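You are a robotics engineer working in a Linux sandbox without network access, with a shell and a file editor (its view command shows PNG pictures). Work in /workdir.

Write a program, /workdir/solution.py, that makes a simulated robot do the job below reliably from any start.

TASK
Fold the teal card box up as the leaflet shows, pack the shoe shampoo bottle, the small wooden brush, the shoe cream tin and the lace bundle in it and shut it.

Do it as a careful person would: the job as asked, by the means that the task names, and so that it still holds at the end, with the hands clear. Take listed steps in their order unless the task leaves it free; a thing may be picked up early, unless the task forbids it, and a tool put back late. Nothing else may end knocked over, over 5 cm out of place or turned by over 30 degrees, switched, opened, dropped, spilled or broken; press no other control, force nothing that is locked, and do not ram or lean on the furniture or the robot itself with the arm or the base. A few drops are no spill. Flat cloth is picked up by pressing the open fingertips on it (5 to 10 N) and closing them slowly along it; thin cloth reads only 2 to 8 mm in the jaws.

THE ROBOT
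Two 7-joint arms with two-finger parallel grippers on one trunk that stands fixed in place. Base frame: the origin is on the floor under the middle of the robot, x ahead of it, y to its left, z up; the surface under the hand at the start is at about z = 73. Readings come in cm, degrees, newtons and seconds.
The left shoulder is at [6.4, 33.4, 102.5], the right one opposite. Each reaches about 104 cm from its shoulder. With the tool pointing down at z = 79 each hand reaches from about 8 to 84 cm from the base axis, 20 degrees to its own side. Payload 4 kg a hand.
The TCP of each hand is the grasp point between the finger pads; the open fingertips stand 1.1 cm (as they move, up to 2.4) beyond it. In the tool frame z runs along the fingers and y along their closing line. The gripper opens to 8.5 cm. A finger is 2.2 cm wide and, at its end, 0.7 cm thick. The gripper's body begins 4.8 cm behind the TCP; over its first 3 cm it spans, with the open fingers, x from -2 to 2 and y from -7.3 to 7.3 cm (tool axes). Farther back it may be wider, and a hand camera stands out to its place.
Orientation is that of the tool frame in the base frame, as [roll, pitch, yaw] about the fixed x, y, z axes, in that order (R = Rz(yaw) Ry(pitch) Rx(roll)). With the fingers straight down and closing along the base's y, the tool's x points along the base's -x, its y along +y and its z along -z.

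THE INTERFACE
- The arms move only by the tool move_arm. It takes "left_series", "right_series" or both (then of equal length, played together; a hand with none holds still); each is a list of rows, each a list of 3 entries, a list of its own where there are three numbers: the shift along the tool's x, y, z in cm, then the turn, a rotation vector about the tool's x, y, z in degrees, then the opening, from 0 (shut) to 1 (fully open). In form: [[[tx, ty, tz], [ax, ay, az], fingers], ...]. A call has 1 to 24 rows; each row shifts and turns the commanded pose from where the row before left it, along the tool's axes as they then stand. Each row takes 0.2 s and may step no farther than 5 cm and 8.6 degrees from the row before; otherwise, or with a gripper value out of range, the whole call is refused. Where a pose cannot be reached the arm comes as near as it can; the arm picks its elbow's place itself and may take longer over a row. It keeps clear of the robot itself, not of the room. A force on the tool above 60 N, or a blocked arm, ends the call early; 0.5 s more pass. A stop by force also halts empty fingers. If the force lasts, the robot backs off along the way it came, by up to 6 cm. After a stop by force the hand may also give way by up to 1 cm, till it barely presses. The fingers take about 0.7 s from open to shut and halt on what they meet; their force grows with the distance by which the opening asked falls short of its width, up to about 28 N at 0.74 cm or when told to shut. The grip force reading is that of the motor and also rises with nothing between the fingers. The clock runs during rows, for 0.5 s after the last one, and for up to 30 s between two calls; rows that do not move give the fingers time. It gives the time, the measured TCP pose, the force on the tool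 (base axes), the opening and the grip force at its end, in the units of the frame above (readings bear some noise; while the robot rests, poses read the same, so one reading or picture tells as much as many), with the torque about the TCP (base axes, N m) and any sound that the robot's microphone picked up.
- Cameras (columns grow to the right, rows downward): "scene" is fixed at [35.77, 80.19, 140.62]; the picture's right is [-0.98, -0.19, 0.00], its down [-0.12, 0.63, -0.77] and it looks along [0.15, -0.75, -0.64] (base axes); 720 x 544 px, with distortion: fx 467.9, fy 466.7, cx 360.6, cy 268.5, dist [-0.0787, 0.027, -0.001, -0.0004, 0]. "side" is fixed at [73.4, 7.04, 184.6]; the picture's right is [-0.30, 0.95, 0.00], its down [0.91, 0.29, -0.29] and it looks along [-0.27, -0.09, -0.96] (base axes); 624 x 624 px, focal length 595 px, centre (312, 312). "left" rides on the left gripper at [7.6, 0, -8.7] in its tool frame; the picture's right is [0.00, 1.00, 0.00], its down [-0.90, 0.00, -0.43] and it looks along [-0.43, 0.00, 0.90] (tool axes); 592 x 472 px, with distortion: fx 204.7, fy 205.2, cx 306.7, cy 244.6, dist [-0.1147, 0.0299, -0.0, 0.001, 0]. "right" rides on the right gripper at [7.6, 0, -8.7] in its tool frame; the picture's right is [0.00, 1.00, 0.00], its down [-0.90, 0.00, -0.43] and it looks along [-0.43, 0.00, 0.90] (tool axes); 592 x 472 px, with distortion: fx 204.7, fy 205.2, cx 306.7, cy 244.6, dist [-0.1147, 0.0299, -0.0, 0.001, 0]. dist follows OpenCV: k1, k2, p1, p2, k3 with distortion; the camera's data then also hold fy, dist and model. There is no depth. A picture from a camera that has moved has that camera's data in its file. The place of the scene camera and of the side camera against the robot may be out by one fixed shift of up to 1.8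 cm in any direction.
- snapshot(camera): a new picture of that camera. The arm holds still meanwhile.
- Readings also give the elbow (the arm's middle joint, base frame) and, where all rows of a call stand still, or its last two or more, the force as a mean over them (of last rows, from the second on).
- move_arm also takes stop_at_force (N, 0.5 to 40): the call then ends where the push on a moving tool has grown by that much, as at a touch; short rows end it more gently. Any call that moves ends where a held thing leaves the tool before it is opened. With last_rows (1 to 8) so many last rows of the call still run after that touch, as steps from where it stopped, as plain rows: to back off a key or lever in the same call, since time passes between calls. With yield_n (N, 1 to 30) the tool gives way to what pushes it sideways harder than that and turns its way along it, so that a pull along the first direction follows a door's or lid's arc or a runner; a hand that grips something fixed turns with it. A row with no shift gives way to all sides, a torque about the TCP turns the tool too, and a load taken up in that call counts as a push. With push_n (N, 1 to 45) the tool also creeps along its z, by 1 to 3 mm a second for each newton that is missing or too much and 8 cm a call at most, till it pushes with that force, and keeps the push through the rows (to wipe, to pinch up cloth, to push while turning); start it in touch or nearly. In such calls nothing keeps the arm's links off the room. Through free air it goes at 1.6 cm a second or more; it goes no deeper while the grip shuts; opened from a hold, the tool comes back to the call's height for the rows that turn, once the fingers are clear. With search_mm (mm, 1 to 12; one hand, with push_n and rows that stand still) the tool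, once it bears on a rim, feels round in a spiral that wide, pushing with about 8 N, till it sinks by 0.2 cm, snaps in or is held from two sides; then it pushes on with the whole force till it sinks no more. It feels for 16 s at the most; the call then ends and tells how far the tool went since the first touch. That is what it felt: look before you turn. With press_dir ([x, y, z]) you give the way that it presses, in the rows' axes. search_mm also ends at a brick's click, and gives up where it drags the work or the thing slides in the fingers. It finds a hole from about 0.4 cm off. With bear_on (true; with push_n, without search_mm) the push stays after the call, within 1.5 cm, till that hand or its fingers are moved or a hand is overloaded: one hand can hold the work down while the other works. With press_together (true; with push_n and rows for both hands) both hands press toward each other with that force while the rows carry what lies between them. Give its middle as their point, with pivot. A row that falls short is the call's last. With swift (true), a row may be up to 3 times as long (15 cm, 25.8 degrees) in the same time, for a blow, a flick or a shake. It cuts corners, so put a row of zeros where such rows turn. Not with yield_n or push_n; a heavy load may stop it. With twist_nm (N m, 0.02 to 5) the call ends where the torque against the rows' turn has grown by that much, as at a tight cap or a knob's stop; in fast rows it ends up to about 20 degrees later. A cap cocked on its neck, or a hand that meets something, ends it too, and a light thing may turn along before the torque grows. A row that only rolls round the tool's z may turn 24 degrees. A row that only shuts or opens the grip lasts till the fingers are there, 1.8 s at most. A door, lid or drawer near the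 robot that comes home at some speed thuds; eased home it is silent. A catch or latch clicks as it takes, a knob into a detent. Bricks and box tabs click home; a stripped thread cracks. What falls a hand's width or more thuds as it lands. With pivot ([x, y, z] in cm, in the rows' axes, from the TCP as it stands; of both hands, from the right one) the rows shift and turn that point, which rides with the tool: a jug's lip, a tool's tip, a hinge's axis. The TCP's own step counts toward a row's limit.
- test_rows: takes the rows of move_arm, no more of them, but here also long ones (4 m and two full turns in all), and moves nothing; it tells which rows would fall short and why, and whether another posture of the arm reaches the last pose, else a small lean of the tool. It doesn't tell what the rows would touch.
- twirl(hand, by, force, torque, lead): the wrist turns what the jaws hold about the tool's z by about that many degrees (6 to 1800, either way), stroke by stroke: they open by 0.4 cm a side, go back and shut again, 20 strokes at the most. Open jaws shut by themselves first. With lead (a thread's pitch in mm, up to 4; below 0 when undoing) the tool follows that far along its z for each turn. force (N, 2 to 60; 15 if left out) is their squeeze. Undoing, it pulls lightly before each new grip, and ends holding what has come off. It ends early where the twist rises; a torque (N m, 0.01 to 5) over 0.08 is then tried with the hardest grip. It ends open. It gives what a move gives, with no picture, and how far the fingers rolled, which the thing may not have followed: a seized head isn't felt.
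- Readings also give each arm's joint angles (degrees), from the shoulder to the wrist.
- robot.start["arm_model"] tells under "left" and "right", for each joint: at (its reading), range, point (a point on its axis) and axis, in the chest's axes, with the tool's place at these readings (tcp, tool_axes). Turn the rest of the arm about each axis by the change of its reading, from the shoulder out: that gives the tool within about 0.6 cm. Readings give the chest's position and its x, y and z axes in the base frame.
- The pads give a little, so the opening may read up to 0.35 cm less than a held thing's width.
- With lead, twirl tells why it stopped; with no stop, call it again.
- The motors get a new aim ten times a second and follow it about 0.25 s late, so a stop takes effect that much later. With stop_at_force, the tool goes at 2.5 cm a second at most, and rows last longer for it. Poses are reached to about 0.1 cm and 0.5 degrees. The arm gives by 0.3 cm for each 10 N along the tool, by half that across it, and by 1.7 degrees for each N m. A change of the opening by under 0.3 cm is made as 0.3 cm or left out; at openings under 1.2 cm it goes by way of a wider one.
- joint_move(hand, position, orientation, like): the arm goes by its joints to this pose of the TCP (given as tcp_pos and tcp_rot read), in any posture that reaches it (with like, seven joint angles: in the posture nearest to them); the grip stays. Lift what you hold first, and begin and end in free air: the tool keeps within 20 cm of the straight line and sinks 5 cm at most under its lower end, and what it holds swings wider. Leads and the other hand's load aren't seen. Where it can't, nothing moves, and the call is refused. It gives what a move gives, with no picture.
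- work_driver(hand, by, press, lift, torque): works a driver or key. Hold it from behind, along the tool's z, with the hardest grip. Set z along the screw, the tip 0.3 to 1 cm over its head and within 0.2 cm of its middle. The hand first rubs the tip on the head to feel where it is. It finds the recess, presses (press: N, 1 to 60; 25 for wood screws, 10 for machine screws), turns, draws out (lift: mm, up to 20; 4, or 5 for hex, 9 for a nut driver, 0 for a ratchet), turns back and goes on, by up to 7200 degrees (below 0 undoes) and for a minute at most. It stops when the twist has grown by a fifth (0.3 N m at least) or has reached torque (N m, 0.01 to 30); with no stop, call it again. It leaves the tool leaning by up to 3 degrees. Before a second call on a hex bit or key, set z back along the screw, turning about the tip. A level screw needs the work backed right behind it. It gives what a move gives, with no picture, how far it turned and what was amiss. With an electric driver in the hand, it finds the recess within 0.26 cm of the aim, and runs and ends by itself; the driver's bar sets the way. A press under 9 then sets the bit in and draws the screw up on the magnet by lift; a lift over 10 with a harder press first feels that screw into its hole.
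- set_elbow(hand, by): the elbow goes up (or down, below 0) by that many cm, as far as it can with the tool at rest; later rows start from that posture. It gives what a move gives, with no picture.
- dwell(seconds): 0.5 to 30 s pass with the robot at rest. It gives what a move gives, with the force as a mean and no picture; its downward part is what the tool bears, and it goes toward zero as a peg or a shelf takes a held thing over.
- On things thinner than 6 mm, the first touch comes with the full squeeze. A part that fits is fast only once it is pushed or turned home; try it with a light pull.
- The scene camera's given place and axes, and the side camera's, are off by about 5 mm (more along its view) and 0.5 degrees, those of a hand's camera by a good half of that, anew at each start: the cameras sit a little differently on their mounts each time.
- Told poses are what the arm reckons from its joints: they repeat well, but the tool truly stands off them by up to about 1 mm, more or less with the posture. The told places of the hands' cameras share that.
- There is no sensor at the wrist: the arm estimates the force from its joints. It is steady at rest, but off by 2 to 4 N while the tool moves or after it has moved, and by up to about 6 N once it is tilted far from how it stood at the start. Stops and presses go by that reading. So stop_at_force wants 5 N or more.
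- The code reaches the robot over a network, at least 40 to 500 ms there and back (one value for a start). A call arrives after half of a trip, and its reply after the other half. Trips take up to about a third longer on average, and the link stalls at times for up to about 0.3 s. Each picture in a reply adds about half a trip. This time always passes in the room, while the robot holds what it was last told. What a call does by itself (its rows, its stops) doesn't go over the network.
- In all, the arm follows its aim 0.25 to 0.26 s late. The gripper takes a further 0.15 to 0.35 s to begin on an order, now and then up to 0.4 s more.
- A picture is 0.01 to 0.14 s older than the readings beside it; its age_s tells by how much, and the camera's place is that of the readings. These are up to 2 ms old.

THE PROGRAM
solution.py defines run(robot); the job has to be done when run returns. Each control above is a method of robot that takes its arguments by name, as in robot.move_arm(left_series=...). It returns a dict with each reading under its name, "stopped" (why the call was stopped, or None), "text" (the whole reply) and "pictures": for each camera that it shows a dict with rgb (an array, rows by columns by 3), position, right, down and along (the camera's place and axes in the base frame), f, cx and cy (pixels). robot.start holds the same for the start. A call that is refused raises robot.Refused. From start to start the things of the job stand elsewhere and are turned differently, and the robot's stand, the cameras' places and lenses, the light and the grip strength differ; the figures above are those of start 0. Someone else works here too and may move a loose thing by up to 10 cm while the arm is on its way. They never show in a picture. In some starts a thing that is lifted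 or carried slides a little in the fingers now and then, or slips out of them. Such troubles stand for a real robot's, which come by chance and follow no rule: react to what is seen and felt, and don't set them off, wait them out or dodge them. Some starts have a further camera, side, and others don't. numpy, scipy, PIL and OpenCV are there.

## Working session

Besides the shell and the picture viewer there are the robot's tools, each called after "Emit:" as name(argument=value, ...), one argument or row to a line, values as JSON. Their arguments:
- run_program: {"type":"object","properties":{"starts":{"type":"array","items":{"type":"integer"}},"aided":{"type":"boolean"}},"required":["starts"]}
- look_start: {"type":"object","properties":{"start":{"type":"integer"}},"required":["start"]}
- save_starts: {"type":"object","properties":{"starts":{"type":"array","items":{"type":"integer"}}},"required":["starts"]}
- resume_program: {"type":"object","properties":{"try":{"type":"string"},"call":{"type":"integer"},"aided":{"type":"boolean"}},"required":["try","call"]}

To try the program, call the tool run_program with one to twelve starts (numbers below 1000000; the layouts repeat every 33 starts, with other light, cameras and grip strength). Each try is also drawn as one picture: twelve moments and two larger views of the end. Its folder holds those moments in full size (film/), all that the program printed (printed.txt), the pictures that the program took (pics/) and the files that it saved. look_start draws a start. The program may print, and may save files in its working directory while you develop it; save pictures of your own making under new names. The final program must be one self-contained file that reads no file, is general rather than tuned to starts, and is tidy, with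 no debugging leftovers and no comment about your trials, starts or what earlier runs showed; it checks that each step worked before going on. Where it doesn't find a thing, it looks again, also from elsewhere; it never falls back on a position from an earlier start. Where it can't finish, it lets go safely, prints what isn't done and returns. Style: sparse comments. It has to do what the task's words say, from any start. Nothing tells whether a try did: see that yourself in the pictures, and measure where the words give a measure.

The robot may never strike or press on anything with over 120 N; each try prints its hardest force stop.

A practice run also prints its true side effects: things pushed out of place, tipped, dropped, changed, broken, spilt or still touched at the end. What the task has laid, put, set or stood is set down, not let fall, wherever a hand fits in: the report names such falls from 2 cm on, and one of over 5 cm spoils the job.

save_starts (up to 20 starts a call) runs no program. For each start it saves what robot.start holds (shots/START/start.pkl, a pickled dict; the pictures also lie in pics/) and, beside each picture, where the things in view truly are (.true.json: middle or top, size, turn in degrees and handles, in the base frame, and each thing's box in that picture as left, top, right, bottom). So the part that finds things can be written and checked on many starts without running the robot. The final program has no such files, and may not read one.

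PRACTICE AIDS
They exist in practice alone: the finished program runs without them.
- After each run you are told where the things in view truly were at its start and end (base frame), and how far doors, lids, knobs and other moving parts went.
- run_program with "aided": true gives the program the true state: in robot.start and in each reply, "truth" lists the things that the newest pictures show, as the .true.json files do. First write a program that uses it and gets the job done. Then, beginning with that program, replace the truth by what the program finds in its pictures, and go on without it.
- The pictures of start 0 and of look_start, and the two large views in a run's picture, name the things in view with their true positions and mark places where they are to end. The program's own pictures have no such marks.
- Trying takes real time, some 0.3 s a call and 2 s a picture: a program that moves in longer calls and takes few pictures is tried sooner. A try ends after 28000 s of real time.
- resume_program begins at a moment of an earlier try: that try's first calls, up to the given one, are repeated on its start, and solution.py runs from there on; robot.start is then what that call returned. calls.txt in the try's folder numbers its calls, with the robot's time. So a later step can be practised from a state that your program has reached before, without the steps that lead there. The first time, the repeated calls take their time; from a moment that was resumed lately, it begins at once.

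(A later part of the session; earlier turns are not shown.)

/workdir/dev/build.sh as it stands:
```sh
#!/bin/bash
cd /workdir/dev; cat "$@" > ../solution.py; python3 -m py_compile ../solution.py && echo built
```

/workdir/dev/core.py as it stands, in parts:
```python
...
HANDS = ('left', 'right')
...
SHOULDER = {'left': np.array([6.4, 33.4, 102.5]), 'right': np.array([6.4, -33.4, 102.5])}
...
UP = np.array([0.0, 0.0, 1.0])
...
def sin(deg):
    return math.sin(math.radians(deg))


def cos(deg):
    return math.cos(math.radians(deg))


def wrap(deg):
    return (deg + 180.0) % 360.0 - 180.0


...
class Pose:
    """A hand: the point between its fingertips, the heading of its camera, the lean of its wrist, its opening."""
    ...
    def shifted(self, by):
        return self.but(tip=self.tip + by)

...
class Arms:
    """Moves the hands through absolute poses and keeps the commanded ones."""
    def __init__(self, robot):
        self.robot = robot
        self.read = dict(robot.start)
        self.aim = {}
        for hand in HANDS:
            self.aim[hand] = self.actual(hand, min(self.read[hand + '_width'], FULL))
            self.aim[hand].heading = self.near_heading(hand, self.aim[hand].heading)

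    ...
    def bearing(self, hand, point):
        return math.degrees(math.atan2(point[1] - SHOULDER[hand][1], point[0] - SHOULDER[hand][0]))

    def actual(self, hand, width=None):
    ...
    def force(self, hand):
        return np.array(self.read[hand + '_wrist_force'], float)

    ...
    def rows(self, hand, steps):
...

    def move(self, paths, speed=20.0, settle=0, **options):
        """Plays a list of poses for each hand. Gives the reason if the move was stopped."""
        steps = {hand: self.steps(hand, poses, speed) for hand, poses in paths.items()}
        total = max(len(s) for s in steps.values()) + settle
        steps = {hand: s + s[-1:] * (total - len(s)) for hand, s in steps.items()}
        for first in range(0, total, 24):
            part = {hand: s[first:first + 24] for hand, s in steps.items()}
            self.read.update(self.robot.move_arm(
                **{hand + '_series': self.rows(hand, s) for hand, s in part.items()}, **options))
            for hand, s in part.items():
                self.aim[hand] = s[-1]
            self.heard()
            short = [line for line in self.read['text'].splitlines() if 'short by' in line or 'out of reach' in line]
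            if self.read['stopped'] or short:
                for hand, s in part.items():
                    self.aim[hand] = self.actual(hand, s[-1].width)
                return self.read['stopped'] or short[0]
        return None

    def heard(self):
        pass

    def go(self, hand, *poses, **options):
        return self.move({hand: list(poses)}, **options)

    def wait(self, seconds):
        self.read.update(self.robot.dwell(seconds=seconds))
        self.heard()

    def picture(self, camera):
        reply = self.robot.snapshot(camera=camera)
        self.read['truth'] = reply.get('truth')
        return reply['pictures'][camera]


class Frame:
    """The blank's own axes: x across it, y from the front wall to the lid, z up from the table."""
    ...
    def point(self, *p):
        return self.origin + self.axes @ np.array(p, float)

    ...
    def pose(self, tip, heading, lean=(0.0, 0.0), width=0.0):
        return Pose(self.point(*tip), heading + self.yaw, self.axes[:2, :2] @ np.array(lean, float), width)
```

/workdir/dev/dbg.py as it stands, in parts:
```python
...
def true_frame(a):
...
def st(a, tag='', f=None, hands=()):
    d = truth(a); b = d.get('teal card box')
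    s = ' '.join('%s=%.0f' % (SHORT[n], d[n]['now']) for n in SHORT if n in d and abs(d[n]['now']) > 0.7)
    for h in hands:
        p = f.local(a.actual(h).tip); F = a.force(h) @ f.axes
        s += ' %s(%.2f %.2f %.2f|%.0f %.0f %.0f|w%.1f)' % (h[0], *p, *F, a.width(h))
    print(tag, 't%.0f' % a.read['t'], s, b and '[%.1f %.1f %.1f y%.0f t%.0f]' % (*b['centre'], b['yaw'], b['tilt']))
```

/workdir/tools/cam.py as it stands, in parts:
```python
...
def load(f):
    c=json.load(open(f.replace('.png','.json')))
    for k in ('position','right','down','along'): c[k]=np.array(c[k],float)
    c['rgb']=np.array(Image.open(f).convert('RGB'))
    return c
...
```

```bash
cd /workdir && cat runs/017_start1/printed.txt | cut -c1-260; ls runs/017_start1 runs/017_start1/film
```

```text
turned t11  l(1.54 24.38 0.30|-3 -0 11|w0.0) r(-2.42 -11.34 0.53|5 -0 7|w0.0) [59.2 20.0 73.2 y5 t0]
turned t20  l(-0.00 24.01 0.32|-2 -0 12|w0.0) r(-0.30 -11.94 0.53|5 -0 5|w0.0) [59.2 20.0 73.2 y4 t0]
hold t28  r(-2.86 -1.86 0.43|-2 -4 17|w0.0) [59.3 20.2 73.1 y4 t0]
edge t38  l(12.35 2.23 0.24|14 1 0|w6.7) [58.9 20.3 73.1 y5 t0]
up t42 RS=37 l(11.13 2.25 3.69|10 2 1|w6.7) [58.9 20.3 73.1 y5 t0]
rest t43 RS=14 l(13.50 1.99 0.35|2 1 3|w6.5) [58.9 20.3 73.1 y5 t0]
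up2 t46 RS=28 l(11.71 2.00 1.74|7 1 -0|w6.6) [58.9 20.3 73.1 y5 t0]
up2 t48 RS=58 l(9.74 1.98 3.89|9 0 4|w6.7) [58.9 20.3 73.1 y5 t0]
pinch t50 RS=88 l(10.08 1.98 3.95|-1 0 3|w0.3) [58.9 20.3 73.1 y5 t0]
over t54 RS=131 l(5.40 1.94 4.08|4 -0 3|w2.5) [58.9 20.3 73.1 y5 t0]
rest t68 RS=78 l(11.03 1.99 10.08|-0 0 0|w2.5) [58.9 20.3 73.1 y5 t0]
hold t77 RS=78 r(3.11 -1.85 0.43|-5 -4 17|w0.0) [59.0 20.3 73.1 y5 t0]
edge t83 RS=78 l(-12.16 2.06 0.07|-6 0 3|w6.6) [59.4 20.4 73.1 y5 t0]
  ! 85 stopped in row 3 (left hand): the held thing left the tool; the commanded pose is now the measured one
up t85 LS=4 RS=78 l(-12.07 2.12 0.49|-1 -2 -1|w6.5) [59.4 20.4 73.2 y5 t0]
rest t87 RS=78 l(-13.62 1.93 0.43|1 0 1|w6.5) [59.4 20.4 73.1 y5 t0]
up2 t90 LS=1 RS=78 l(-11.52 1.98 1.67|1 -0 -1|w6.5) [59.5 20.4 73.1 y5 t0]
up2 t92 LS=1 RS=78 l(-9.35 2.03 3.40|-1 -1 -0|w6.5) [59.5 20.4 73.1 y5 t0]
pinch t94 LS=1 RS=78 l(-10.37 1.99 3.72|2 0 -1|w0.0) [59.4 20.4 73.1 y5 t0]
over t98 LS=1 RS=78 l(-5.49 1.97 3.93|1 -1 1|w2.5) [59.4 20.4 73.1 y5 t0]
rest t111 LS=1 RS=78 l(-11.15 1.97 10.06|1 -0 -1|w2.5) [59.4 20.4 73.1 y5 t0]
hold t119 LS=1 RS=78 r(0.38 -18.83 0.70|1 1 0|w0.0) [59.4 20.4 73.2 y5 t0]
grip t124 LS=1 l(-10.57 13.08 3.36|0 -1 1|w0.0) [59.4 20.4 73.2 y5 t0]
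ear90 t128 LS=1 l(-6.26 8.86 3.80|0 -0 1|w0.0) [59.4 20.4 73.2 y5 t0]
over t130 LS=1 l(-8.33 5.06 3.64|2 -1 -1|w0.0) [59.4 20.4 73.2 y5 t0]
back t139 LS=1 l(-6.19 9.25 3.83|0 -1 -1|w0.0) [59.4 20.4 73.2 y5 t0]
ear t142 LS=1 l(-6.94 9.25 10.65|2 -2 -0|w3.0) [59.4 20.4 73.2 y5 t0]
grip t149 RS=83 l(10.52 13.11 3.43|1 1 2|w0.3) [59.4 20.4 73.2 y5 t0]
ear90 t153 RS=84 rbe=84 l(6.20 8.85 3.89|0 2 3|w0.3) [60.4 19.5 73.1 y11 t0]
over t156 RS=85 rbe=144 l(8.32 5.03 3.69|-0 1 2|w0.3) [60.5 19.4 73.2 y11 t0]
back t165 RS=84 rbe=78 l(6.20 9.25 3.86|1 -0 2|w0.3) [60.5 19.4 73.1 y11 t0]
ear t168 RS=78 rbe=78 l(6.86 9.25 10.52|-0 -0 -0|w3.0) [60.5 19.4 73.2 y11 t0]
  ! 173 left hand out of reach, approached as far as the arm can: row 12 (row 12: joint 4 at its end (1 is at the shoulder); short by 1.8 cm and 7.0 degrees)
  ! 175 left hand out of reach, approached as far as the arm can: row 1 (row 1: joint 4 at its end (1 is at the shoulder); short by 1.0 cm and 2.0 degrees)
  ! 177 left hand out of reach, approached as far as the arm can: row 7 (row 7: joint 4 at its end (1 is at the shoulder); short by 0.5 cm and 1.0 degrees)
grip t177 LS=1 RS=78 rbe=78 l(10.43 -10.50 6.74|2 0 1|w3.0) [60.5 19.4 73.2 y11 t0]
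  ! 179 left hand out of reach, approached as far as the arm can: row 2 (row 2: joint 4 at its end (1 is at the shoulder); short by 2.1 cm and 3.0 degrees)
ear90 t179 LS=1 RS=78 rbe=78 l(10.14 -11.66 5.17|1 0 3|w0.0) [60.5 19.4 73.2 y11 t0]
over t184 LS=1 RS=78 rbe=78 l(8.21 -5.06 3.30|1 -0 0|w0.0) [60.5 19.4 73.2 y11 t0]
back t193 LS=1 RS=78 rbe=78 l(6.12 -9.22 3.62|1 1 1|w0.0) [60.5 19.4 73.2 y11 t0]
ear t197 LS=1 RS=78 rbe=78 l(6.81 -9.22 10.35|0 -2 0|w3.0) [60.5 19.4 73.2 y11 t0]
grip t204 LS=1 RS=78 l(-10.63 -13.13 3.31|1 -1 -0|w0.0) [60.5 19.4 73.2 y11 t0]
ear90 t208 LS=1 RS=78 l(-6.29 -8.89 3.65|0 0 -0|w0.0) [60.5 19.4 73.2 y11 t0]
over t211 LS=1 RS=78 l(-8.41 -5.09 3.44|1 -0 1|w0.0) [60.5 19.4 73.2 y11 t0]
back t220 LS=1 RS=78 l(-6.31 -9.27 3.71|1 -0 -1|w0.0) [60.5 19.4 73.2 y11 t0]
ear t223 LS=1 RS=78 rbe=78 l(-6.97 -9.18 10.52|1 0 0|w3.0) [60.5 19.4 73.2 y11 t0]
runs/017_start1:
calls.txt
film
film.png
pics
printed.txt
solution.py

runs/017_start1/film:
00_0s.png
01_20s.png
02_33s.png
03_51s.png
04_80s.png
05_92s.png
06_115s.png
07_130s.png
08_156s.png
09_185s.png
10_208s.png
11_226s.png
```

View /workdir/runs/017_start1/film.png

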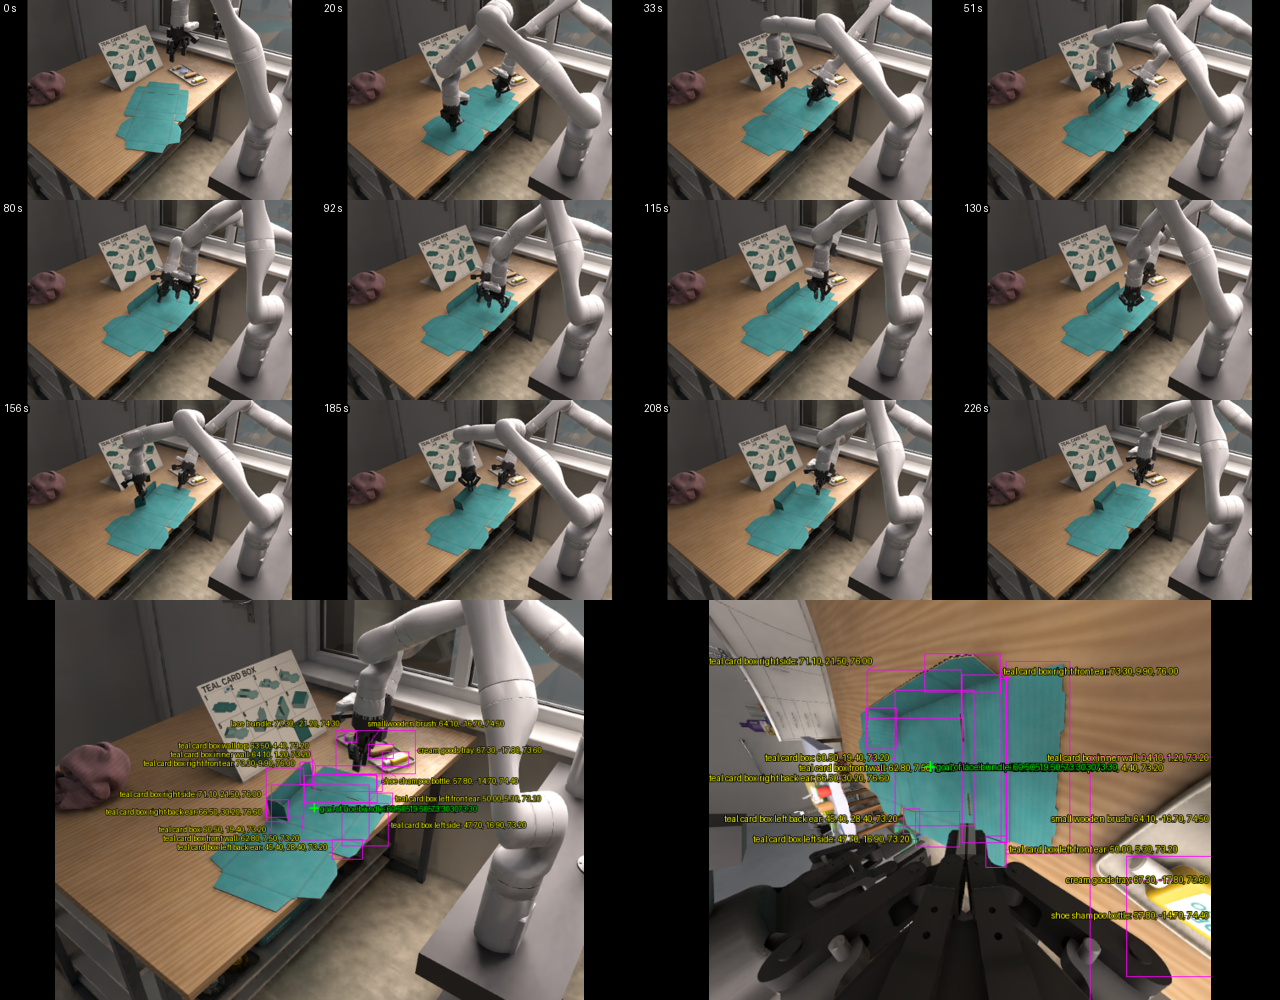

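```bash
cd /workdir && ls view runs && cat tools/cam.py tools/tile.py && python3 -c "
import json
d=json.load(open('shots/1/pics/000_side.true.json'))
print(json.dumps(d)[:5000])"
```

```text
runs:
003_start0
004_start0
005_start0
006_start0
007_start0
008_start0
009_start0
010_start0
011_start0
012_start0
013_start0
014_start1
015_start1
016_start1
017_start1

view:
a.png
b.png
sc0.png
sc1.png
sc2.png
import json,numpy as np,cv2
from PIL import Image
def load(f):
    c=json.load(open(f.replace('.png','.json')))
    for k in ('position','right','down','along'): c[k]=np.array(c[k],float)
    c['rgb']=np.array(Image.open(f).convert('RGB'))
    return c
def project(c,P):
    d=np.asarray(P,float)-c['position']
    z=d@c['along']; x=d@c['right']/z; y=d@c['down']/z
    k=c.get('dist')
    r2=x*x+y*y
    if k is not None:
        k1,k2,p1,p2,k3=k
        s=1+k1*r2+k2*r2*r2+k3*r2**3
        x,y=x*s+2*p1*x*y+p2*(r2+2*x*x),y*s+p1*(r2+2*y*y)+2*p2*x*y
    u=c['cx']+c['f']*x; v=c['cy']+c.get('fy',c['f'])*y
    bad=(z<=0.1)|(r2>6)
    return np.where(bad,-1e4,u),np.where(bad,-1e4,v)
def rectify(c,o,ex,ey,xr,yr,s):
    X,Y=np.meshgrid(np.arange(xr[0],xr[1],1/s),np.arange(yr[1],yr[0],-1/s))
    P=np.asarray(o)+X[...,None]*np.asarray(ex)+Y[...,None]*np.asarray(ey)
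    u,v=project(c,P)
    return cv2.remap(c['rgb'],u.astype(np.float32),v.astype(np.float32),cv2.INTER_CUBIC)
import sys
from PIL import Image, ImageDraw
# usage: tile.py out cols scale files...
out,cols,sc=sys.argv[1],int(sys.argv[2]),float(sys.argv[3])
fs=sys.argv[4:]
ims=[Image.open(f).convert('RGB') for f in fs]
ims=[i.resize((int(i.width*sc),int(i.height*sc)),Image.LANCZOS) for i in ims]
w=max(i.width for i in ims);h=max(i.height for i in ims)
rows=(len(ims)+cols-1)//cols
W=Image.new('RGB',(w*cols,h*rows))
for k,(i,f) in enumerate(zip(ims,fs)):
    W.paste(i,(w*(k%cols),h*(k//cols))); ImageDraw.Draw(W).text((w*(k%cols)+3,h*(k//cols)+3),f.split('/')[-1],fill=(255,255,0))
W.save(out)
{"time_s": 0.0, "things": [{"name": "teal card box", "centre": [63.1, 17.9, 73.1], "size": [20.3, 18.3, 0.3], "yaw": 28.0, "tilt": 0, "foot_top_z": [73.0, 73.3], "box": [229, 202, 343, 316]}, {"name": "shoe shampoo bottle", "centre": [57.8, -14.7, 74.4], "size": [9.0, 3.8, 2.1], "yaw": 73.0, "tilt": 0, "foot_top_z": [73.4, 75.5], "box": [384, 361, 424, 409]}, {"name": "teal card box inside", "top": [63.0, 18.0, 73.3], "size": [17.6, 14.6], "yaw": 28.0}, {"name": "small wooden brush", "centre": [64.1, -16.7, 74.5], "size": [9.0, 3.2, 2.3], "yaw": 68.0, "tilt": 0, "foot_top_z": [73.4, 75.7], "box": [415, 342, 449, 388]}, {"name": "shoe cream tin", "centre": [70.7, -19.0, 74.4], "size": [5.4, 5.4, 2.0], "yaw": 71.0, "tilt": 0, "foot_top_z": [73.4, 75.4], "box": [447, 331, 478, 361]}, {"name": "lace bundle", "centre": [77.3, -21.2, 74.3], "size": [8.4, 2.8, 1.8], "yaw": 75.0, "tilt": 0, "foot_top_z": [73.4, 75.2], "box": [475, 308, 510, 348]}, {"name": "teal card box left back ear", "centre": [46.0, 22.1, 73.1], "handles": [[46.0, 24.6, 73.1]], "moves": "turns", "axis": [0.88, 0.47, 0.0], "pivot":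 [47.3, 19.5, 73.1], "now": 0.0, "shut_open": [90.0, 0.0], "box": [195, 292, 231, 324]}, {"name": "teal card box left side", "centre": [51.6, 11.7, 73.1], "moves": "turns", "axis": [-0.47, 0.88, 0.0], "pivot": [54.1, 13.1, 73.1], "now": 0.0, "shut_open": [90.0, 0.0], "box": [223, 297, 321, 344]}, {"name": "teal card box back wall", "centre": [57.4, 28.5, 73.1], "moves": "turns", "axis": [0.88, 0.47, 0.0], "pivot": [58.8, 26.0, 73.1], "now": -0.0, "shut_open": [90.0, 0.0], "box": [200, 198, 254, 296]}, {"name": "cream goods tray", "centre": [67.3, -17.8, 73.6], "size": [12.5, 27.5, 1.2], "yaw": 71.0, "tilt": 0, "foot_top_z": [73.0, 74.2], "box": [368, 295, 523, 421]}, {"name": "teal card box left lid wing", "centre": [41.2, 33.4, 73.1], "handles": [[38.8, 33.7, 73.1]], "moves": "turns", "axis": [-0.47, 0.88, 0.0], "pivot": [43.4, 34.1, 73.1], "now": 0.0, "shut_open": [90.0, 0.0], "box": [119, 271, 198, 306]}, {"name": "teal card box left front ear", "centre": [57.1, 1.4, 73.1], "handles": [[59.2, -0.1, 73.1]], "moves": "turns", "axis": [-0.88, -0.47, 0.0], "pivot": [55.7, 3.9, 73.1], "now": -0.0, "shut_open": [90.0, 0.0], "box": [314, 317, 350, 348]}, {"name": "teal card box lid", "centre": [51.9, 38.7, 73.1], "moves": "turns", "axis": [0.88, 0.47, 0.0], "pivot": [56.0, 31.1, 73.1], "now": -0.0, "shut_open": [90.0, 0.0], "box": [116, 182, 213, 289]}, {"name": "teal card box front wall", "centre": [68.8, 7.2, 73.1], "moves": "turns", "axis": [-0.88, -0.47, 0.0], "pivot": [67.4, 9.8, 73.1], "now": -0.0, "shut_open": [90.0, 0.0], "box": [322, 220, 372, 323]}, {"name": "teal card box right back ear", "centre": [69.0, 34.4, 73.1], "handles": [[67.6, 36.2, 73.1]], "moves": "turns", "axis": [0.88, 0.47, 0.0], "pivot": [70.5, 31.9, 73.1], "now": 0.0, "shut_open": [90.0, 0.0], "box":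 [235, 174, 262, 201]}, {"name": "teal card box wall top", "centre": [70.3, 4.4, 73.1], "moves": "turns", "axis": [-0.88, -0.47, 0.0], "pivot": [70.1, 4.7, 73.1], "now": 0.0, "shut_open": [90.0, 0.0], "box": [352, 227, 374, 321]}]}
```

```bash
cd /workdir && ls runs/006_start0/pics runs/005_start0/pics runs/004_start0/pics runs/003_start0/pics; cat runs/006_start0/solution.py | tail -30
```

```text
runs/003_start0/pics:
000_left.json
000_left.png
000_right.json
000_right.png
000_scene.json
000_scene.png
000_side.json
000_side.png
002_left.json
002_left.png
004_left.json
004_left.png
006_left.json
006_left.png
009_left.json
009_left.png
011_left.json
011_left.png
014_left.json
014_left.png
016_left.json
016_left.png
018_left.json
018_left.png
021_left.json
021_left.png
025_left.json
025_left.png
027_left.json
027_left.png
028_scene.json
028_scene.png

runs/004_start0/pics:
000_left.json
000_left.png
000_right.json
000_right.png
000_scene.json
000_scene.png
000_side.json
000_side.png
013_side.json
013_side.png

runs/005_start0/pics:
000_left.json
000_left.png
000_right.json
000_right.png
000_scene.json
000_scene.png
000_side.json
000_side.png
012_side.json
012_side.png
036_right.json
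036_right.png
037_left.json
037_left.png
038_scene.json
038_scene.png

runs/006_start0/pics:
000_left.json
000_left.png
000_right.json
000_right.png
000_scene.json
000_scene.png
000_side.json
000_side.png
005_right.json
005_right.png
007_right.json
007_right.png
010_right.json
010_right.png
012_right.json
012_right.png
015_right.json
015_right.png
        print(tag, 't=%.1f' % b.last['t'], s, bx and (bx['centre'], bx['yaw'], bx['tilt']))
    return d

def rd(b, h):
    l = b.last
    return '%s p%s F%s w%.2f' % (h[0], l[h + '_tcp_pos'], l[h + '_wrist_force'], l[h + '_width'])

def snap(b, *cams):
    for c in cams:
        r = b.r.snapshot(camera=c)
        b.last = {**b.last, **{k: v for k, v in r.items() if k != 'text'}}
    return b.last
def run(robot):
    b = Bot(robot)
    Z = np.array([0,0,1.])
    CAM=np.array([7.6,0,-8.7])
    Dy = frame(-Z,[0,1,0]); Dx=frame(-Z,[-1,0,0])
    b.go('left',[45,10,95],Dy,0)
    R=rot([1,0,0],62)@frame(-Z,[1,0,0])
    print(R)
    R=frame([0,math.sin(math.radians(62)),-math.cos(math.radians(62))],[-1,0,0])
    R=frame([0,math.sin(math.radians(100)),-math.cos(math.radians(100))],[1,0,0]) if 0 else R
    print(R, R@np.array([-.43,0,.9]))
    b.go('right',[45,-30,95],frame(-Z,[-1,0,0]),1)
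    b.go('right',np.array([45,-12,98])-R@CAM,R,1,hold=2); print(rd(b,'right'))
    snap(b,'right')
    b.go('left',[45,10,95],Dy,1,hold=5); snap(b,'right')
    b.go('left',[45,10,95],Dx,1,hold=1); snap(b,'right')
    b.go('left',[45,10,95],Dx,0.5,hold=5); snap(b,'right');print(rd(b,'left'))
    b.go('left',[45,10,95],Dx,0,hold=5); snap(b,'right');print(rd(b,'left'),b.last['left_tcp_rot'])
```

```bash
cd /workdir && python3 - <<'E'
import json,glob
names=set()
for s in range(33):
    d={}
    for c in ('side','scene','left','right'):
        for t in json.load(open(f'shots/{s}/pics/000_{c}.true.json'))['things']:
            d[t['name']]=t; names.add(t['name'])
    b=d['teal card box']; t=d.get('cream goods tray')
    import math
    ty=t['yaw']; top=t['centre'][1]+abs(6.25*math.sin(math.radians(ty)))+abs(13.75*math.cos(math.radians(ty)))
    print(s,b['centre'][:2],b['yaw'],'| tray',t['centre'][:2],ty,'ymax %.1f'%top)
print([n for n in names if 'teal' not in n])
E
```

```text
0 [47.5, 11.0] -22.0 | tray [47.8, -39.8] 122.0 ymax -27.2
1 [63.1, 17.9] 28.0 | tray [67.3, -17.8] 71.0 ymax -7.4
2 [66.9, 28.6] 143.0 | tray [67.1, -21.2] -59.0 ymax -8.8
3 [51.7, 17.7] -28.0 | tray [58.6, -30.6] -92.0 ymax -23.9
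4 [56.3, 27.7] -7.0 | tray [56.0, -22.6] -178.0 ymax -8.6
5 [49.9, 19.0] -166.0 | tray [49.4, -29.1] 68.0 ymax -18.2
6 [59.7, 19.5] -164.0 | tray [58.4, -26.4] -102.0 ymax -17.4
7 [60.6, 23.8] -24.0 | tray [61.7, -34.8] 33.0 ymax -19.9
8 [63.8, 22.0] 12.0 | tray [70.8, -25.0] -96.0 ymax -17.3
9 [60.5, 29.4] 32.0 | tray [65.1, -29.2] -154.0 ymax -14.1Traceback (most recent call last):
  File "<stdin>", line 10, in <module>
TypeError: 'NoneType' object is not subscriptable
```

```bash
cd /workdir && python3 - <<'E'
import re
s=open('dev/core.py').read()
old=s[s.index("    def move(self"):s.index("    def heard")]
new='''    def move(self, paths, speed=20.0, settle=0, **options):
        """Plays a list of poses for each hand. Gives the reason if the move was stopped."""
        steps = {hand: self.steps(hand, poses, speed) for hand, poses in paths.items()}
        total = max(len(s) for s in steps.values()) + settle
        steps = {hand: s + s[-1:] * (total - len(s)) for hand, s in steps.items()}
        done = slips = 0
        while done < total:
            part = {hand: s[done:done + 24] for hand, s in steps.items()}
            self.read.update(self.robot.move_arm(
                **{hand + '_series': self.rows(hand, s) for hand, s in part.items()}, **options))
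            self.heard()
            lines = self.read['text'].splitlines()
            reason = self.read['stopped'] or next((s for s in lines if 'short by' in s or 'out of reach' in s), None)
            for hand, s in part.items():
                self.aim[hand] = self.actual(hand, s[-1].width) if reason else s[-1]
            if not reason:
                done += 24
                continue
            row = re.search(r'stopped in row (\\d+).*held thing left', self.read['text'])
            if self.loaded or not row or slips > 5:
                return reason
            slips += 1
            done = min(done + int(row.group(1)) - 1, total - 1)
            steps = {hand: self.steps(hand, s[done:], speed) for hand, s in steps.items()}
            total, done = max(len(s) for s in steps.values()), 0
            steps = {hand: s + s[-1:] * (total - len(s)) for hand, s in steps.items()}
        return None

'''
s=s.replace(old,new).replace("import math\n","import math\nimport re\n").replace("        self.aim = {}\n","        self.aim = {}\n        self.loaded = False\n")
s+='''
    def crease(self, x, y, outward):
        """Axes on a crease, with x pointing out along the flat panel."""
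        return Frame(*self.point(x, y, 0)[:2], self.yaw + outward, self.origin[2])
'''
open('dev/core.py','w').write(s)
E
cat > dev/e6.py <<'E'

def toward_shoulder(hand, point):
    v = SHOULDER[hand][:2] - np.asarray(point)[:2]
    return math.degrees(math.atan2(v[1], v[0]))

def presser(point, way, lean, camera_up=True, width=0.0):
    return Pose(point + UP * 1.1 * sin(lean), way + (180 if camera_up else 0), (lean * cos(way), lean * sin(way)), width)

def lean_needed(hand, point):
    d = np.linalg.norm(SHOULDER[hand][:2] - point[:2])
    return math.degrees(math.asin(np.clip((d - 68) / 33.4, 0, 0.75)))

def drag(a, f, g):
    A = abs(wrap(g.yaw)) < 90
    spots = {'left': (0, 26 if A else -18), 'right': (0, -18 if A else 26)}
    def P(h, fr, z):
        p0 = f.point(*spots[h], 0); p1 = g.point(*spots[h], 0)
        return presser(fr.point(*spots[h], z), toward_shoulder(h, p0), max(lean_needed(h, p0), lean_needed(h, p1)))
    a.move({h: [P(h, f, 8), P(h, f, 1.2)] for h in HANDS})
    a.move({h: [P(h, f, -0.2)] for h in HANDS}, speed=3, settle=1); st(a, 'press', f, HANDS)
    fs = [Frame(*(f.origin + (g.origin - f.origin) * k / 16)[:2], f.yaw + wrap(g.yaw - f.yaw) * k / 16, 73) for k in range(1, 17)]
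    a.move({h: [P(h, k, -0.2) for k in fs] for h in HANDS}, settle=1); st(a, 'turned', g, HANDS)
    a.move({h: [a.aim[h].shifted(UP * 8)] for h in HANDS})

def hold(a, h, point, way, lean, force=22, camera_up=False):
    P = lambda z: presser(point + UP * z, way, lean, camera_up)
    a.go(h, P(12), P(1.3)); a.go(h, P(0.3 - 0.035 * force), speed=4, settle=1)

def let_go(a, h):
    a.go(h, a.aim[h].shifted(UP * 12))

def lift_panel(a, g, h, length, y, head):
    def P(r, z, w=6.5, lean=7): return g.pose((r - w / 2, y, z + w / 2 * sin(lean)), head, (lean, 0), w)
    R = length - 0.9
    a.go(h, P(length + 1.1, 10), P(length + 1.1, 0.8), settle=1); a.go(h, P(length + 1.1, -0.15), P(R, -0.15), speed=3, settle=1); st(a, 'edge', g, [h])
    a.go(h, *[P(R * cos(t), (R + 0.1) * sin(t) - np.interp(t, [0, 10], [0.15, 0])) for t in range(3, 40, 3)]); st(a, 'up', g, [h])
    a.go(h, P(length + 0.9, 3.0), P(length + 0.9, 0.15), speed=10); st(a, 'rest', g, [h])
    k = length / 5.8
    a.go(h, *[P(r * k, z * k) for r, z in ((5.0, 0.15), (4.9, 0.7), (4.6, 1.4), (4.1, 2.1), (3.4, 2.7), (2.4, 3.1))], speed=2.5); st(a, 'up2', g, [h])
    a.go(h, P(1.0, 3.5 * k, 3, 0), P(0.15, 3.6 * k, 0, 0), speed=3, settle=3); st(a, 'pinch', g, [h])

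def bend_over(a, g, h, length, y, head, top, seconds=10):
    def P(r, z, w=2.5): return g.pose((r - w / 2, y, z), head, (0, 0), w)
    R = length - 0.7
    a.go(h, P(0.6, length * 0.62), settle=2)
    def Q(t): return P(R * cos(t) + 0.15 * sin(t), 0.15 + R * sin(t) - 0.15 * cos(t))
    a.go(h, *[Q(t) for t in list(range(90, top, 6)) + [top]], settle=1); st(a, 'over', g, [h])
    a.wait(seconds)
    a.go(h, *[Q(t) for t in range(top, 80, -10)], P(2.2, R), P(2.2, 10)); st(a, 'rest', g, [h])

def fold_ear(a, f, h, s, e, top=150, side=84):
    u = np.array([s * cos(side), 0, sin(side)]); n = np.array([-s * sin(side), 0, cos(side)])
    away = a.bearing(h, f.point(s * 10, e * 9, 0))
    head = min((0, 180), key=lambda d: abs(wrap(f.yaw + 90 + d + s * e * top / 2 - away))) + 90
    def P(phi, w, up=3.2, t=4.3, off=0):
        p = np.array([s * 10.15, e * 8.82, 0.15]) + u * up + t * (cos(phi) * np.array([0, e, 0]) + sin(phi) * n) - n * off
        return f.pose(p, head + s * e * phi, (s * (90 - side), 0), w)
    a.go(h, P(0, 5, 10, off=0.8), P(0, 5, off=0.8)); a.go(h, P(0, 0), speed=2, settle=4); st(a, 'grip', f, [h])
    a.go(h, *[P(p, 0) for p in range(6, top + 1, 6)], settle=1); st(a, 'over', f, [h])
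    a.wait(5)
    a.go(h, *[P(p, 0) for p in range(top - 6, 83, -6)])
    a.go(h, P(84, 3), settle=3); a.go(h, P(84, 3, 10)); st(a, 'ear', f, [h])

def run(robot):
    a = Arms(robot)
    f = true_frame(a)
    goal = Frame(57.5, 19, 0, 73)
    for i in range(2):
        drag(a, f, goal); f = true_frame(a)
    a.picture('side'); f = true_frame(a)
    for s in (1, -1):
        f = true_frame(a)
        hold(a, 'right', f.point(-s * 3.5, -1, 0), -90, 35); st(a, 'hold', f, ['right'])
        g = f.crease(s * 10.15, 0, 90 - s * 90)
        lift_panel(a, g, 'left', 5.8, s * 1.5, s * 90)
        bend_over(a, g, 'left', 5.8, s * 1.5, s * 90, 135)
        let_go(a, 'right')
    for s in (1, -1):
        f = true_frame(a)
        hold(a, 'right', f.point(-s * 6, -19, 0), -90, 35, 15); st(a, 'hold', f, ['right'])
        for e in (1, -1):
            fold_ear(a, true_frame(a), 'left', s, e)
        let_go(a, 'right')
    a.picture('side'); st(a, 'end')
E
dev/build.sh core.py dbg.py e6.py
```

```text
built
```

Emit:
run_program(
  starts=[1],
  aided=true,
)

```text
start 1: the program ran to its end; ended at 220 s after 76 calls; force stops 0; side effects: none; picture: runs/018_start1/film.png
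truly, at the start (base frame, cm): teal card box middle [63.1, 17.9, 73.1], turned 28.0 degrees; shoe shampoo bottle middle [57.8, -14.7, 74.4], turned 73.0 degrees; teal card box inside top [63.0, 18.0, 73.3], turned 28.0 degrees; small wooden brush middle [64.1, -16.7, 74.5], turned 68.0 degrees; shoe cream tin middle [70.7, -19.0, 74.4], turned 71.0 degrees; lace bundle middle [77.3, -21.2, 74.3], turned 75.0 degrees; teal card box left back ear middle [46.0, 22.1, 73.1], turned to 0.0 degrees (shut 90.0, open 0.0); teal card box left side middle [51.6, 11.7, 73.1], turned to 0.0 degrees (shut 90.0, open 0.0); teal card box back wall middle [57.4, 28.5, 73.1], turned to -0.0 degrees (shut 90.0, open 0.0); cream goods tray middle [67.3, -17.8, 73.6], turned 71.0 degrees; teal card box left lid wing middle [41.2, 33.4, 73.1], turned to 0.0 degrees (shut 90.0, open 0.0); teal card box left front ear middle [57.1, 1.4, 73.1], turned to -0.0 degrees (shut 90.0, open 0.0); teal card box lid middle [51.9, 38.7, 73.1], turned to -0.0 degrees (shut 90.0, open 0.0); teal card box front wall middle [68.8, 7.2, 73.1], turned to -0.0 degrees (shut 90.0, open 0.0); teal card box right back ear middle [69.0, 34.4, 73.1], turned to 0.0 degrees (shut 90.0, open 0.0); teal card box wall top middle [70.3, 4.4, 73.1], turned to 0.0 degrees (shut 90.0, open 0.0)
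truly, at the end (base frame, cm): teal card box middle [59.3, 19.1, 73.2], turned 5.0 degrees; shoe shampoo bottle middle [57.8, -14.7, 74.4], turned 73.0 degrees; teal card box inside top [59.3, 19.3, 73.3], turned 5.0 degrees; small wooden brush middle [64.1, -16.7, 74.5], turned 68.0 degrees; shoe cream tin middle [70.7, -19.0, 74.4], turned 71.0 degrees; lace bundle middle [77.3, -21.2, 74.3], turned 75.0 degrees; teal card box left front ear middle [47.3, 6.3, 73.2], turned to 0.0 degrees (shut 90.0, open 0.0); teal card box front wall middle [60.3, 7.1, 73.2], turned to -0.0 degrees (shut 90.0, open 0.0); teal card box inner wall middle [60.9, 0.7, 73.2], turned to 0.0 degrees (shut 90.0, open 0.0); teal card box wall top middle [60.6, 3.8, 73.2], turned to -0.0 degrees (shut 90.0, open 0.0); teal card box left side middle [46.3, 18.0, 73.2], turned to -0.0 degrees (shut 90.0, open 0.0); teal card box right front ear middle [73.3, 8.5, 73.2], turned to 0.0 degrees (shut 90.0, open 0.0); cream goods tray middle [67.3, -17.8, 73.6], turned 71.0 degrees; teal card box left back ear middle [45.3, 29.7, 73.2], turned to 0.0 degrees (shut 90.0, open 0.0); teal card box right side middle [72.3, 20.2, 73.2], turned to 0.0 degrees (shut 90.0, open 0.0); teal card box back wall middle [58.3, 31.1, 73.2], turned to -0.0 degrees (shut 90.0, open 0.0)
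truly, parts that move: teal card box left back ear turns from 90 (shut) to 0 (open) degrees: 0 at the start, 0 to 0 on the way, 0 at the end; teal card box left side turns from 90 (shut) to 0 (open) degrees: 0 at the start, 0 to 0 on the way, -0 at the end; teal card box back wall turns from 90 (shut) to 0 (open) degrees: -0 at the start, -0 to -0 on the way, -0 at the end; teal card box left lid wing turns from 90 (shut) to 0 (open) degrees: 0 at the start, 0 to 0.1 on the way, 0.1 at the end; teal card box left front ear turns from 90 (shut) to 0 (open) degrees: -0 at the start, -0 to -0 on the way, 0 at the end; teal card box lid turns from 90 (shut) to 0 (open) degrees: -0 at the start, -0 to -0 on the way, 0 at the end; teal card box front wall turns from 90 (shut) to 0 (open) degrees: -0 at the start, -0 to -0 on the way, -0 at the end; teal card box right back ear turns from 90 (shut) to 0 (open) degrees: 0 at the start, 0 to 0 on the way, 0 at the end
r(0.06 -18.01 0.50|0 -0 9|w0.0) [63.1 17.9 73.2 y28 t0]
turned t13  l(-0.11 25.95 0.29|-4 -2 9|w0.0) r(0.35 -18.02 0.51|5 1 7|w0.0) [61.1 18.9 73.2 y12 t0]
press t18  l(-0.02 26.01 0.30|-2 -0 10|w0.0) r(0.02 -17.96 0.32|-1 0 7|w0.0) [61.1 18.9 73.1 y12 t0]
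turned t22  l(-0.04 26.00 0.31|-3 -1 9|w0.0) r(0.42 -17.98 0.31|6 -1 7|w0.0) [59.3 18.9 73.2 y5 t0]
hold t30  r(-3.43 -0.91 0.92|-1 -2 10|w0.0) [59.4 19.0 73.1 y5 t0]
edge t36  l(1.99 1.70 0.47|11 -0 -0|w6.6) [58.8 19.0 73.1 y5 t0]
up t40  l(0.56 1.48 3.63|1 -0 0|w6.5) [58.7 19.0 73.1 y5 t0]
rest t41  l(3.44 1.50 0.65|0 1 2|w6.5) [58.7 19.0 73.1 y5 t0]
up2 t45  l(-0.83 1.52 3.64|0 -0 1|w6.5) [58.7 19.0 73.1 y5 t0]
pinch t47  l(0.15 1.54 3.74|-1 -3 -0|w0.0) [58.8 19.0 73.1 y5 t0]
over t51  l(-4.80 1.50 3.96|1 -1 0|w2.5) [58.8 19.0 73.1 y5 t0]
rest t65  l(0.94 1.54 10.11|1 -1 1|w2.5) [58.8 19.0 73.1 y5 t0]
hold t70  r(3.61 -0.96 0.93|-0 0 10|w0.0) [58.8 19.0 73.1 y5 t0]
edge t75  l(1.95 -1.51 0.30|6 -0 1|w6.6) [59.3 19.1 73.1 y5 t0]
up t78  l(0.56 -1.48 3.63|-0 -1 0|w6.5) [59.4 19.1 73.1 y5 t0]
rest t80  l(3.46 -1.46 0.62|-1 1 1|w6.5) [59.4 19.1 73.1 y5 t0]
up2 t83  l(-0.85 -1.55 3.61|0 2 -1|w6.5) [59.4 19.1 73.1 y5 t0]
pinch t85  l(0.19 -1.54 3.71|1 1 0|w0.0) [59.4 19.1 73.1 y5 t0]
over t90  l(-4.74 -1.53 4.04|-0 -0 0|w2.5) [59.4 19.1 73.1 y5 t0]
rest t103  l(0.98 -1.47 10.16|-1 1 -0|w2.5) [59.3 19.1 73.1 y5 t0]
hold t108  r(-6.10 -19.06 0.94|-1 -1 10|w0.0) [59.3 19.1 73.2 y5 t0]
grip t117  l(10.46 13.13 3.44|0 0 -1|w0.0) [59.3 19.1 73.2 y5 t0]
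over t124  l(8.22 5.15 3.67|1 -1 1|w0.0) [59.3 19.1 73.2 y5 t0]
ear t136  l(6.83 9.29 10.71|0 -0 1|w3.0) [59.3 19.1 73.2 y5 t0]
  ! 140 left hand out of reach, approached as far as the arm can: row 12 (row 12: joint 4 at its end (1 is at the shoulder); short by 1.0 cm and 4.0 degrees)
grip t145  l(10.49 -13.12 3.28|1 -1 0|w0.0) [59.3 19.1 73.2 y5 t0]
over t152  l(8.25 -5.18 3.50|0 -0 -0|w0.0) [59.3 19.1 73.2 y5 t0]
ear t164  l(6.79 -9.29 10.54|0 1 0|w3.0) [59.3 19.1 73.2 y5 t0]
hold t169  r(5.99 -19.06 0.93|1 1 7|w0.0) [59.3 19.1 73.2 y5 t0]
grip t174  l(-10.65 13.03 3.34|-1 0 0|w0.0) [59.3 19.1 73.2 y5 t0]
over t181  l(-8.39 5.03 3.52|-0 -1 -0|w0.0) [59.3 19.1 73.2 y5 t0]
ear t193  l(-7.02 9.23 10.57|1 0 0|w3.0) [59.3 19.1 73.2 y5 t0]
grip t200  l(-10.52 -13.23 3.41|-1 -1 1|w0.0) [59.3 19.1 73.2 y5 t0]
over t206  l(-8.34 -5.17 3.59|1 -1 1|w0.0) [59.3 19.1 73.2 y5 t0]
ear t218  l(-6.82 -9.33 10.60|1 1 1|w3.0) [59.3 19.1 73.2 y5 t0]
end t220  [59.3 19.1 73.2 y5 t0]
```

```bash
cd /workdir; head -32 $(ls -d runs/*|tail -1)/printed.txt | cut -c1-200
```

```text
press t9  l(0.03 25.92 0.27|-0 -1 12|w0.0) r(0.06 -18.01 0.50|0 -0 9|w0.0) [63.1 17.9 73.2 y28 t0]
turned t13  l(-0.11 25.95 0.29|-4 -2 9|w0.0) r(0.35 -18.02 0.51|5 1 7|w0.0) [61.1 18.9 73.2 y12 t0]
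press t18  l(-0.02 26.01 0.30|-2 -0 10|w0.0) r(0.02 -17.96 0.32|-1 0 7|w0.0) [61.1 18.9 73.1 y12 t0]
turned t22  l(-0.04 26.00 0.31|-3 -1 9|w0.0) r(0.42 -17.98 0.31|6 -1 7|w0.0) [59.3 18.9 73.2 y5 t0]
hold t30  r(-3.43 -0.91 0.92|-1 -2 10|w0.0) [59.4 19.0 73.1 y5 t0]
edge t36  l(1.99 1.70 0.47|11 -0 -0|w6.6) [58.8 19.0 73.1 y5 t0]
up t40  l(0.56 1.48 3.63|1 -0 0|w6.5) [58.7 19.0 73.1 y5 t0]
rest t41  l(3.44 1.50 0.65|0 1 2|w6.5) [58.7 19.0 73.1 y5 t0]
up2 t45  l(-0.83 1.52 3.64|0 -0 1|w6.5) [58.7 19.0 73.1 y5 t0]
pinch t47  l(0.15 1.54 3.74|-1 -3 -0|w0.0) [58.8 19.0 73.1 y5 t0]
over t51  l(-4.80 1.50 3.96|1 -1 0|w2.5) [58.8 19.0 73.1 y5 t0]
rest t65  l(0.94 1.54 10.11|1 -1 1|w2.5) [58.8 19.0 73.1 y5 t0]
hold t70  r(3.61 -0.96 0.93|-0 0 10|w0.0) [58.8 19.0 73.1 y5 t0]
edge t75  l(1.95 -1.51 0.30|6 -0 1|w6.6) [59.3 19.1 73.1 y5 t0]
up t78  l(0.56 -1.48 3.63|-0 -1 0|w6.5) [59.4 19.1 73.1 y5 t0]
rest t80  l(3.46 -1.46 0.62|-1 1 1|w6.5) [59.4 19.1 73.1 y5 t0]
up2 t83  l(-0.85 -1.55 3.61|0 2 -1|w6.5) [59.4 19.1 73.1 y5 t0]
pinch t85  l(0.19 -1.54 3.71|1 1 0|w0.0) [59.4 19.1 73.1 y5 t0]
over t90  l(-4.74 -1.53 4.04|-0 -0 0|w2.5) [59.4 19.1 73.1 y5 t0]
rest t103  l(0.98 -1.47 10.16|-1 1 -0|w2.5) [59.3 19.1 73.1 y5 t0]
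hold t108  r(-6.10 -19.06 0.94|-1 -1 10|w0.0) [59.3 19.1 73.2 y5 t0]
grip t117  l(10.46 13.13 3.44|0 0 -1|w0.0) [59.3 19.1 73.2 y5 t0]
over t124  l(8.22 5.15 3.67|1 -1 1|w0.0) [59.3 19.1 73.2 y5 t0]
ear t136  l(6.83 9.29 10.71|0 -0 1|w3.0) [59.3 19.1 73.2 y5 t0]
  ! 140 left hand out of reach, approached as far as the arm can: row 12 (row 12: joint 4 at its end (1 is at the shoulder); short by 1.0 cm and 4.0 degrees)
grip t145  l(10.49 -13.12 3.28|1 -1 0|w0.0) [59.3 19.1 73.2 y5 t0]
over t152  l(8.25 -5.18 3.50|0 -0 -0|w0.0) [59.3 19.1 73.2 y5 t0]
ear t164  l(6.79 -9.29 10.54|0 1 0|w3.0) [59.3 19.1 73.2 y5 t0]
hold t169  r(5.99 -19.06 0.93|1 1 7|w0.0) [59.3 19.1 73.2 y5 t0]
grip t174  l(-10.65 13.03 3.34|-1 0 0|w0.0) [59.3 19.1 73.2 y5 t0]
over t181  l(-8.39 5.03 3.52|-0 -1 -0|w0.0) [59.3 19.1 73.2 y5 t0]
ear t193  l(-7.02 9.23 10.57|1 0 0|w3.0) [59.3 19.1 73.2 y5 t0]
```

```bash
cd /workdir
cat > dev/e7.py <<'E'

def toward_shoulder(hand, point):
    v = SHOULDER[hand][:2] - np.asarray(point)[:2]
    return math.degrees(math.atan2(v[1], v[0]))

def presser(point, way, lean, camera_up=True, width=0.0):
    return Pose(point + UP * 1.1 * sin(lean), way + (180 if camera_up else 0), (lean * cos(way), lean * sin(way)), width)

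def lean_needed(hand, point):
    d = np.linalg.norm(SHOULDER[hand][:2] - point[:2])
    return math.degrees(math.asin(np.clip((d - 68) / 33.4, 0, 0.75)))

def drag(a, f, g, z, n=16):
    A = abs(wrap(g.yaw)) < 90
    spots = {'left': (0, 26 if A else -18), 'right': (0, -18 if A else 26)}
    def P(h, fr, z):
        p0 = f.point(*spots[h], 0); p1 = g.point(*spots[h], 0)
        return presser(fr.point(*spots[h], z), toward_shoulder(h, p0), max(lean_needed(h, p0), lean_needed(h, p1)))
    a.move({h: [P(h, f, 4), P(h, f, 1.2)] for h in HANDS})
    a.move({h: [P(h, f, z)] for h in HANDS}, speed=3, settle=1); st(a, 'press', f, HANDS)
    fs = [Frame(*(f.origin + (g.origin - f.origin) * k / n)[:2], f.yaw + wrap(g.yaw - f.yaw) * k / n, 73) for k in range(1, n + 1)]
    a.move({h: [P(h, k, z) for k in fs] for h in HANDS}, settle=1); st(a, 'turned', g, HANDS)
    e = true_frame(a)
    print('ratio z', z, n, [round(np.linalg.norm(e.point(*spots[h], 0) - f.point(*spots[h], 0)) / np.linalg.norm(g.point(*spots[h], 0) - f.point(*spots[h], 0)), 2) for h in HANDS])
    a.move({h: [a.aim[h].shifted(UP * 4)] for h in HANDS})

def hold(a, h, point, way, lean, force=25, camera_up=False):
    P = lambda z: presser(point + UP * z, way, lean, camera_up)
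    a.go(h, P(12), P(1.3), settle=1)
    free = a.force(h)[2]; z = 0.3 - 0.035 * force
    for i in range(3):
        a.go(h, P(z), speed=4, settle=1)
        miss = force - (a.force(h)[2] - free)
        if miss < 4: break
        z -= 0.045 * miss

def let_go(a, h):
    a.go(h, a.aim[h].shifted(UP * 12))

def lift1(a, g, h, length, y, head, half, z0=-0.35, pre=1.1):
    def P(r, z): return g.pose((r + half, y, z), head)
    R = length - pre
    a.go(h, P(length + 0.8, 10), P(length + 0.8, 0.8), settle=1); a.go(h, P(length + 0.8, z0), speed=3, settle=1); st(a, 'down', g, [h])
    a.go(h, P(R, z0), speed=3, settle=1); st(a, 'edge', g, [h])
    a.go(h, P(R, 0), speed=0.6); st(a, 'z0', g, [h])
    for ts in (range(2, 11, 2), range(13, 26, 3), range(28, 41, 3)):
        a.go(h, *[P(R * cos(t), (R + 0.3) * sin(t)) for t in ts]); st(a, 'up', g, [h])
    a.go(h, P(length + 0.9, 3.0), P(length + 0.9, 0.15), speed=10); st(a, 'rest', g, [h])
    a.go(h, P(length + 0.9, 10))

def run(robot):
    a = Arms(robot)
    a.move({h: [a.aim[h].shifted(UP * -8)] for h in HANDS})
    drag(a, true_frame(a), Frame(58, 19, 10, 73), -0.8)
    drag(a, true_frame(a), Frame(60, 19, 20, 73), 0.0)
    drag(a, true_frame(a), Frame(57.5, 19, 0, 73), -0.4, 40)
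    a.move({h: [a.aim[h].shifted(UP * 6)] for h in HANDS})
    for s, head, half in ((1, 0, 1.1), (-1, 180, 1.1)):
        f = true_frame(a)
        hold(a, 'right', f.point(-s * 3.5, -1, 0), -90, 35); st(a, 'hold', f, ['right'])
        g = f.crease(s * 10.15, 0, 90 - s * 90)
        lift1(a, g, 'left', 5.8, s * 1.5, head, half)
        let_go(a, 'right')
E
dev/build.sh core.py dbg.py e7.py
```

```text
built
```

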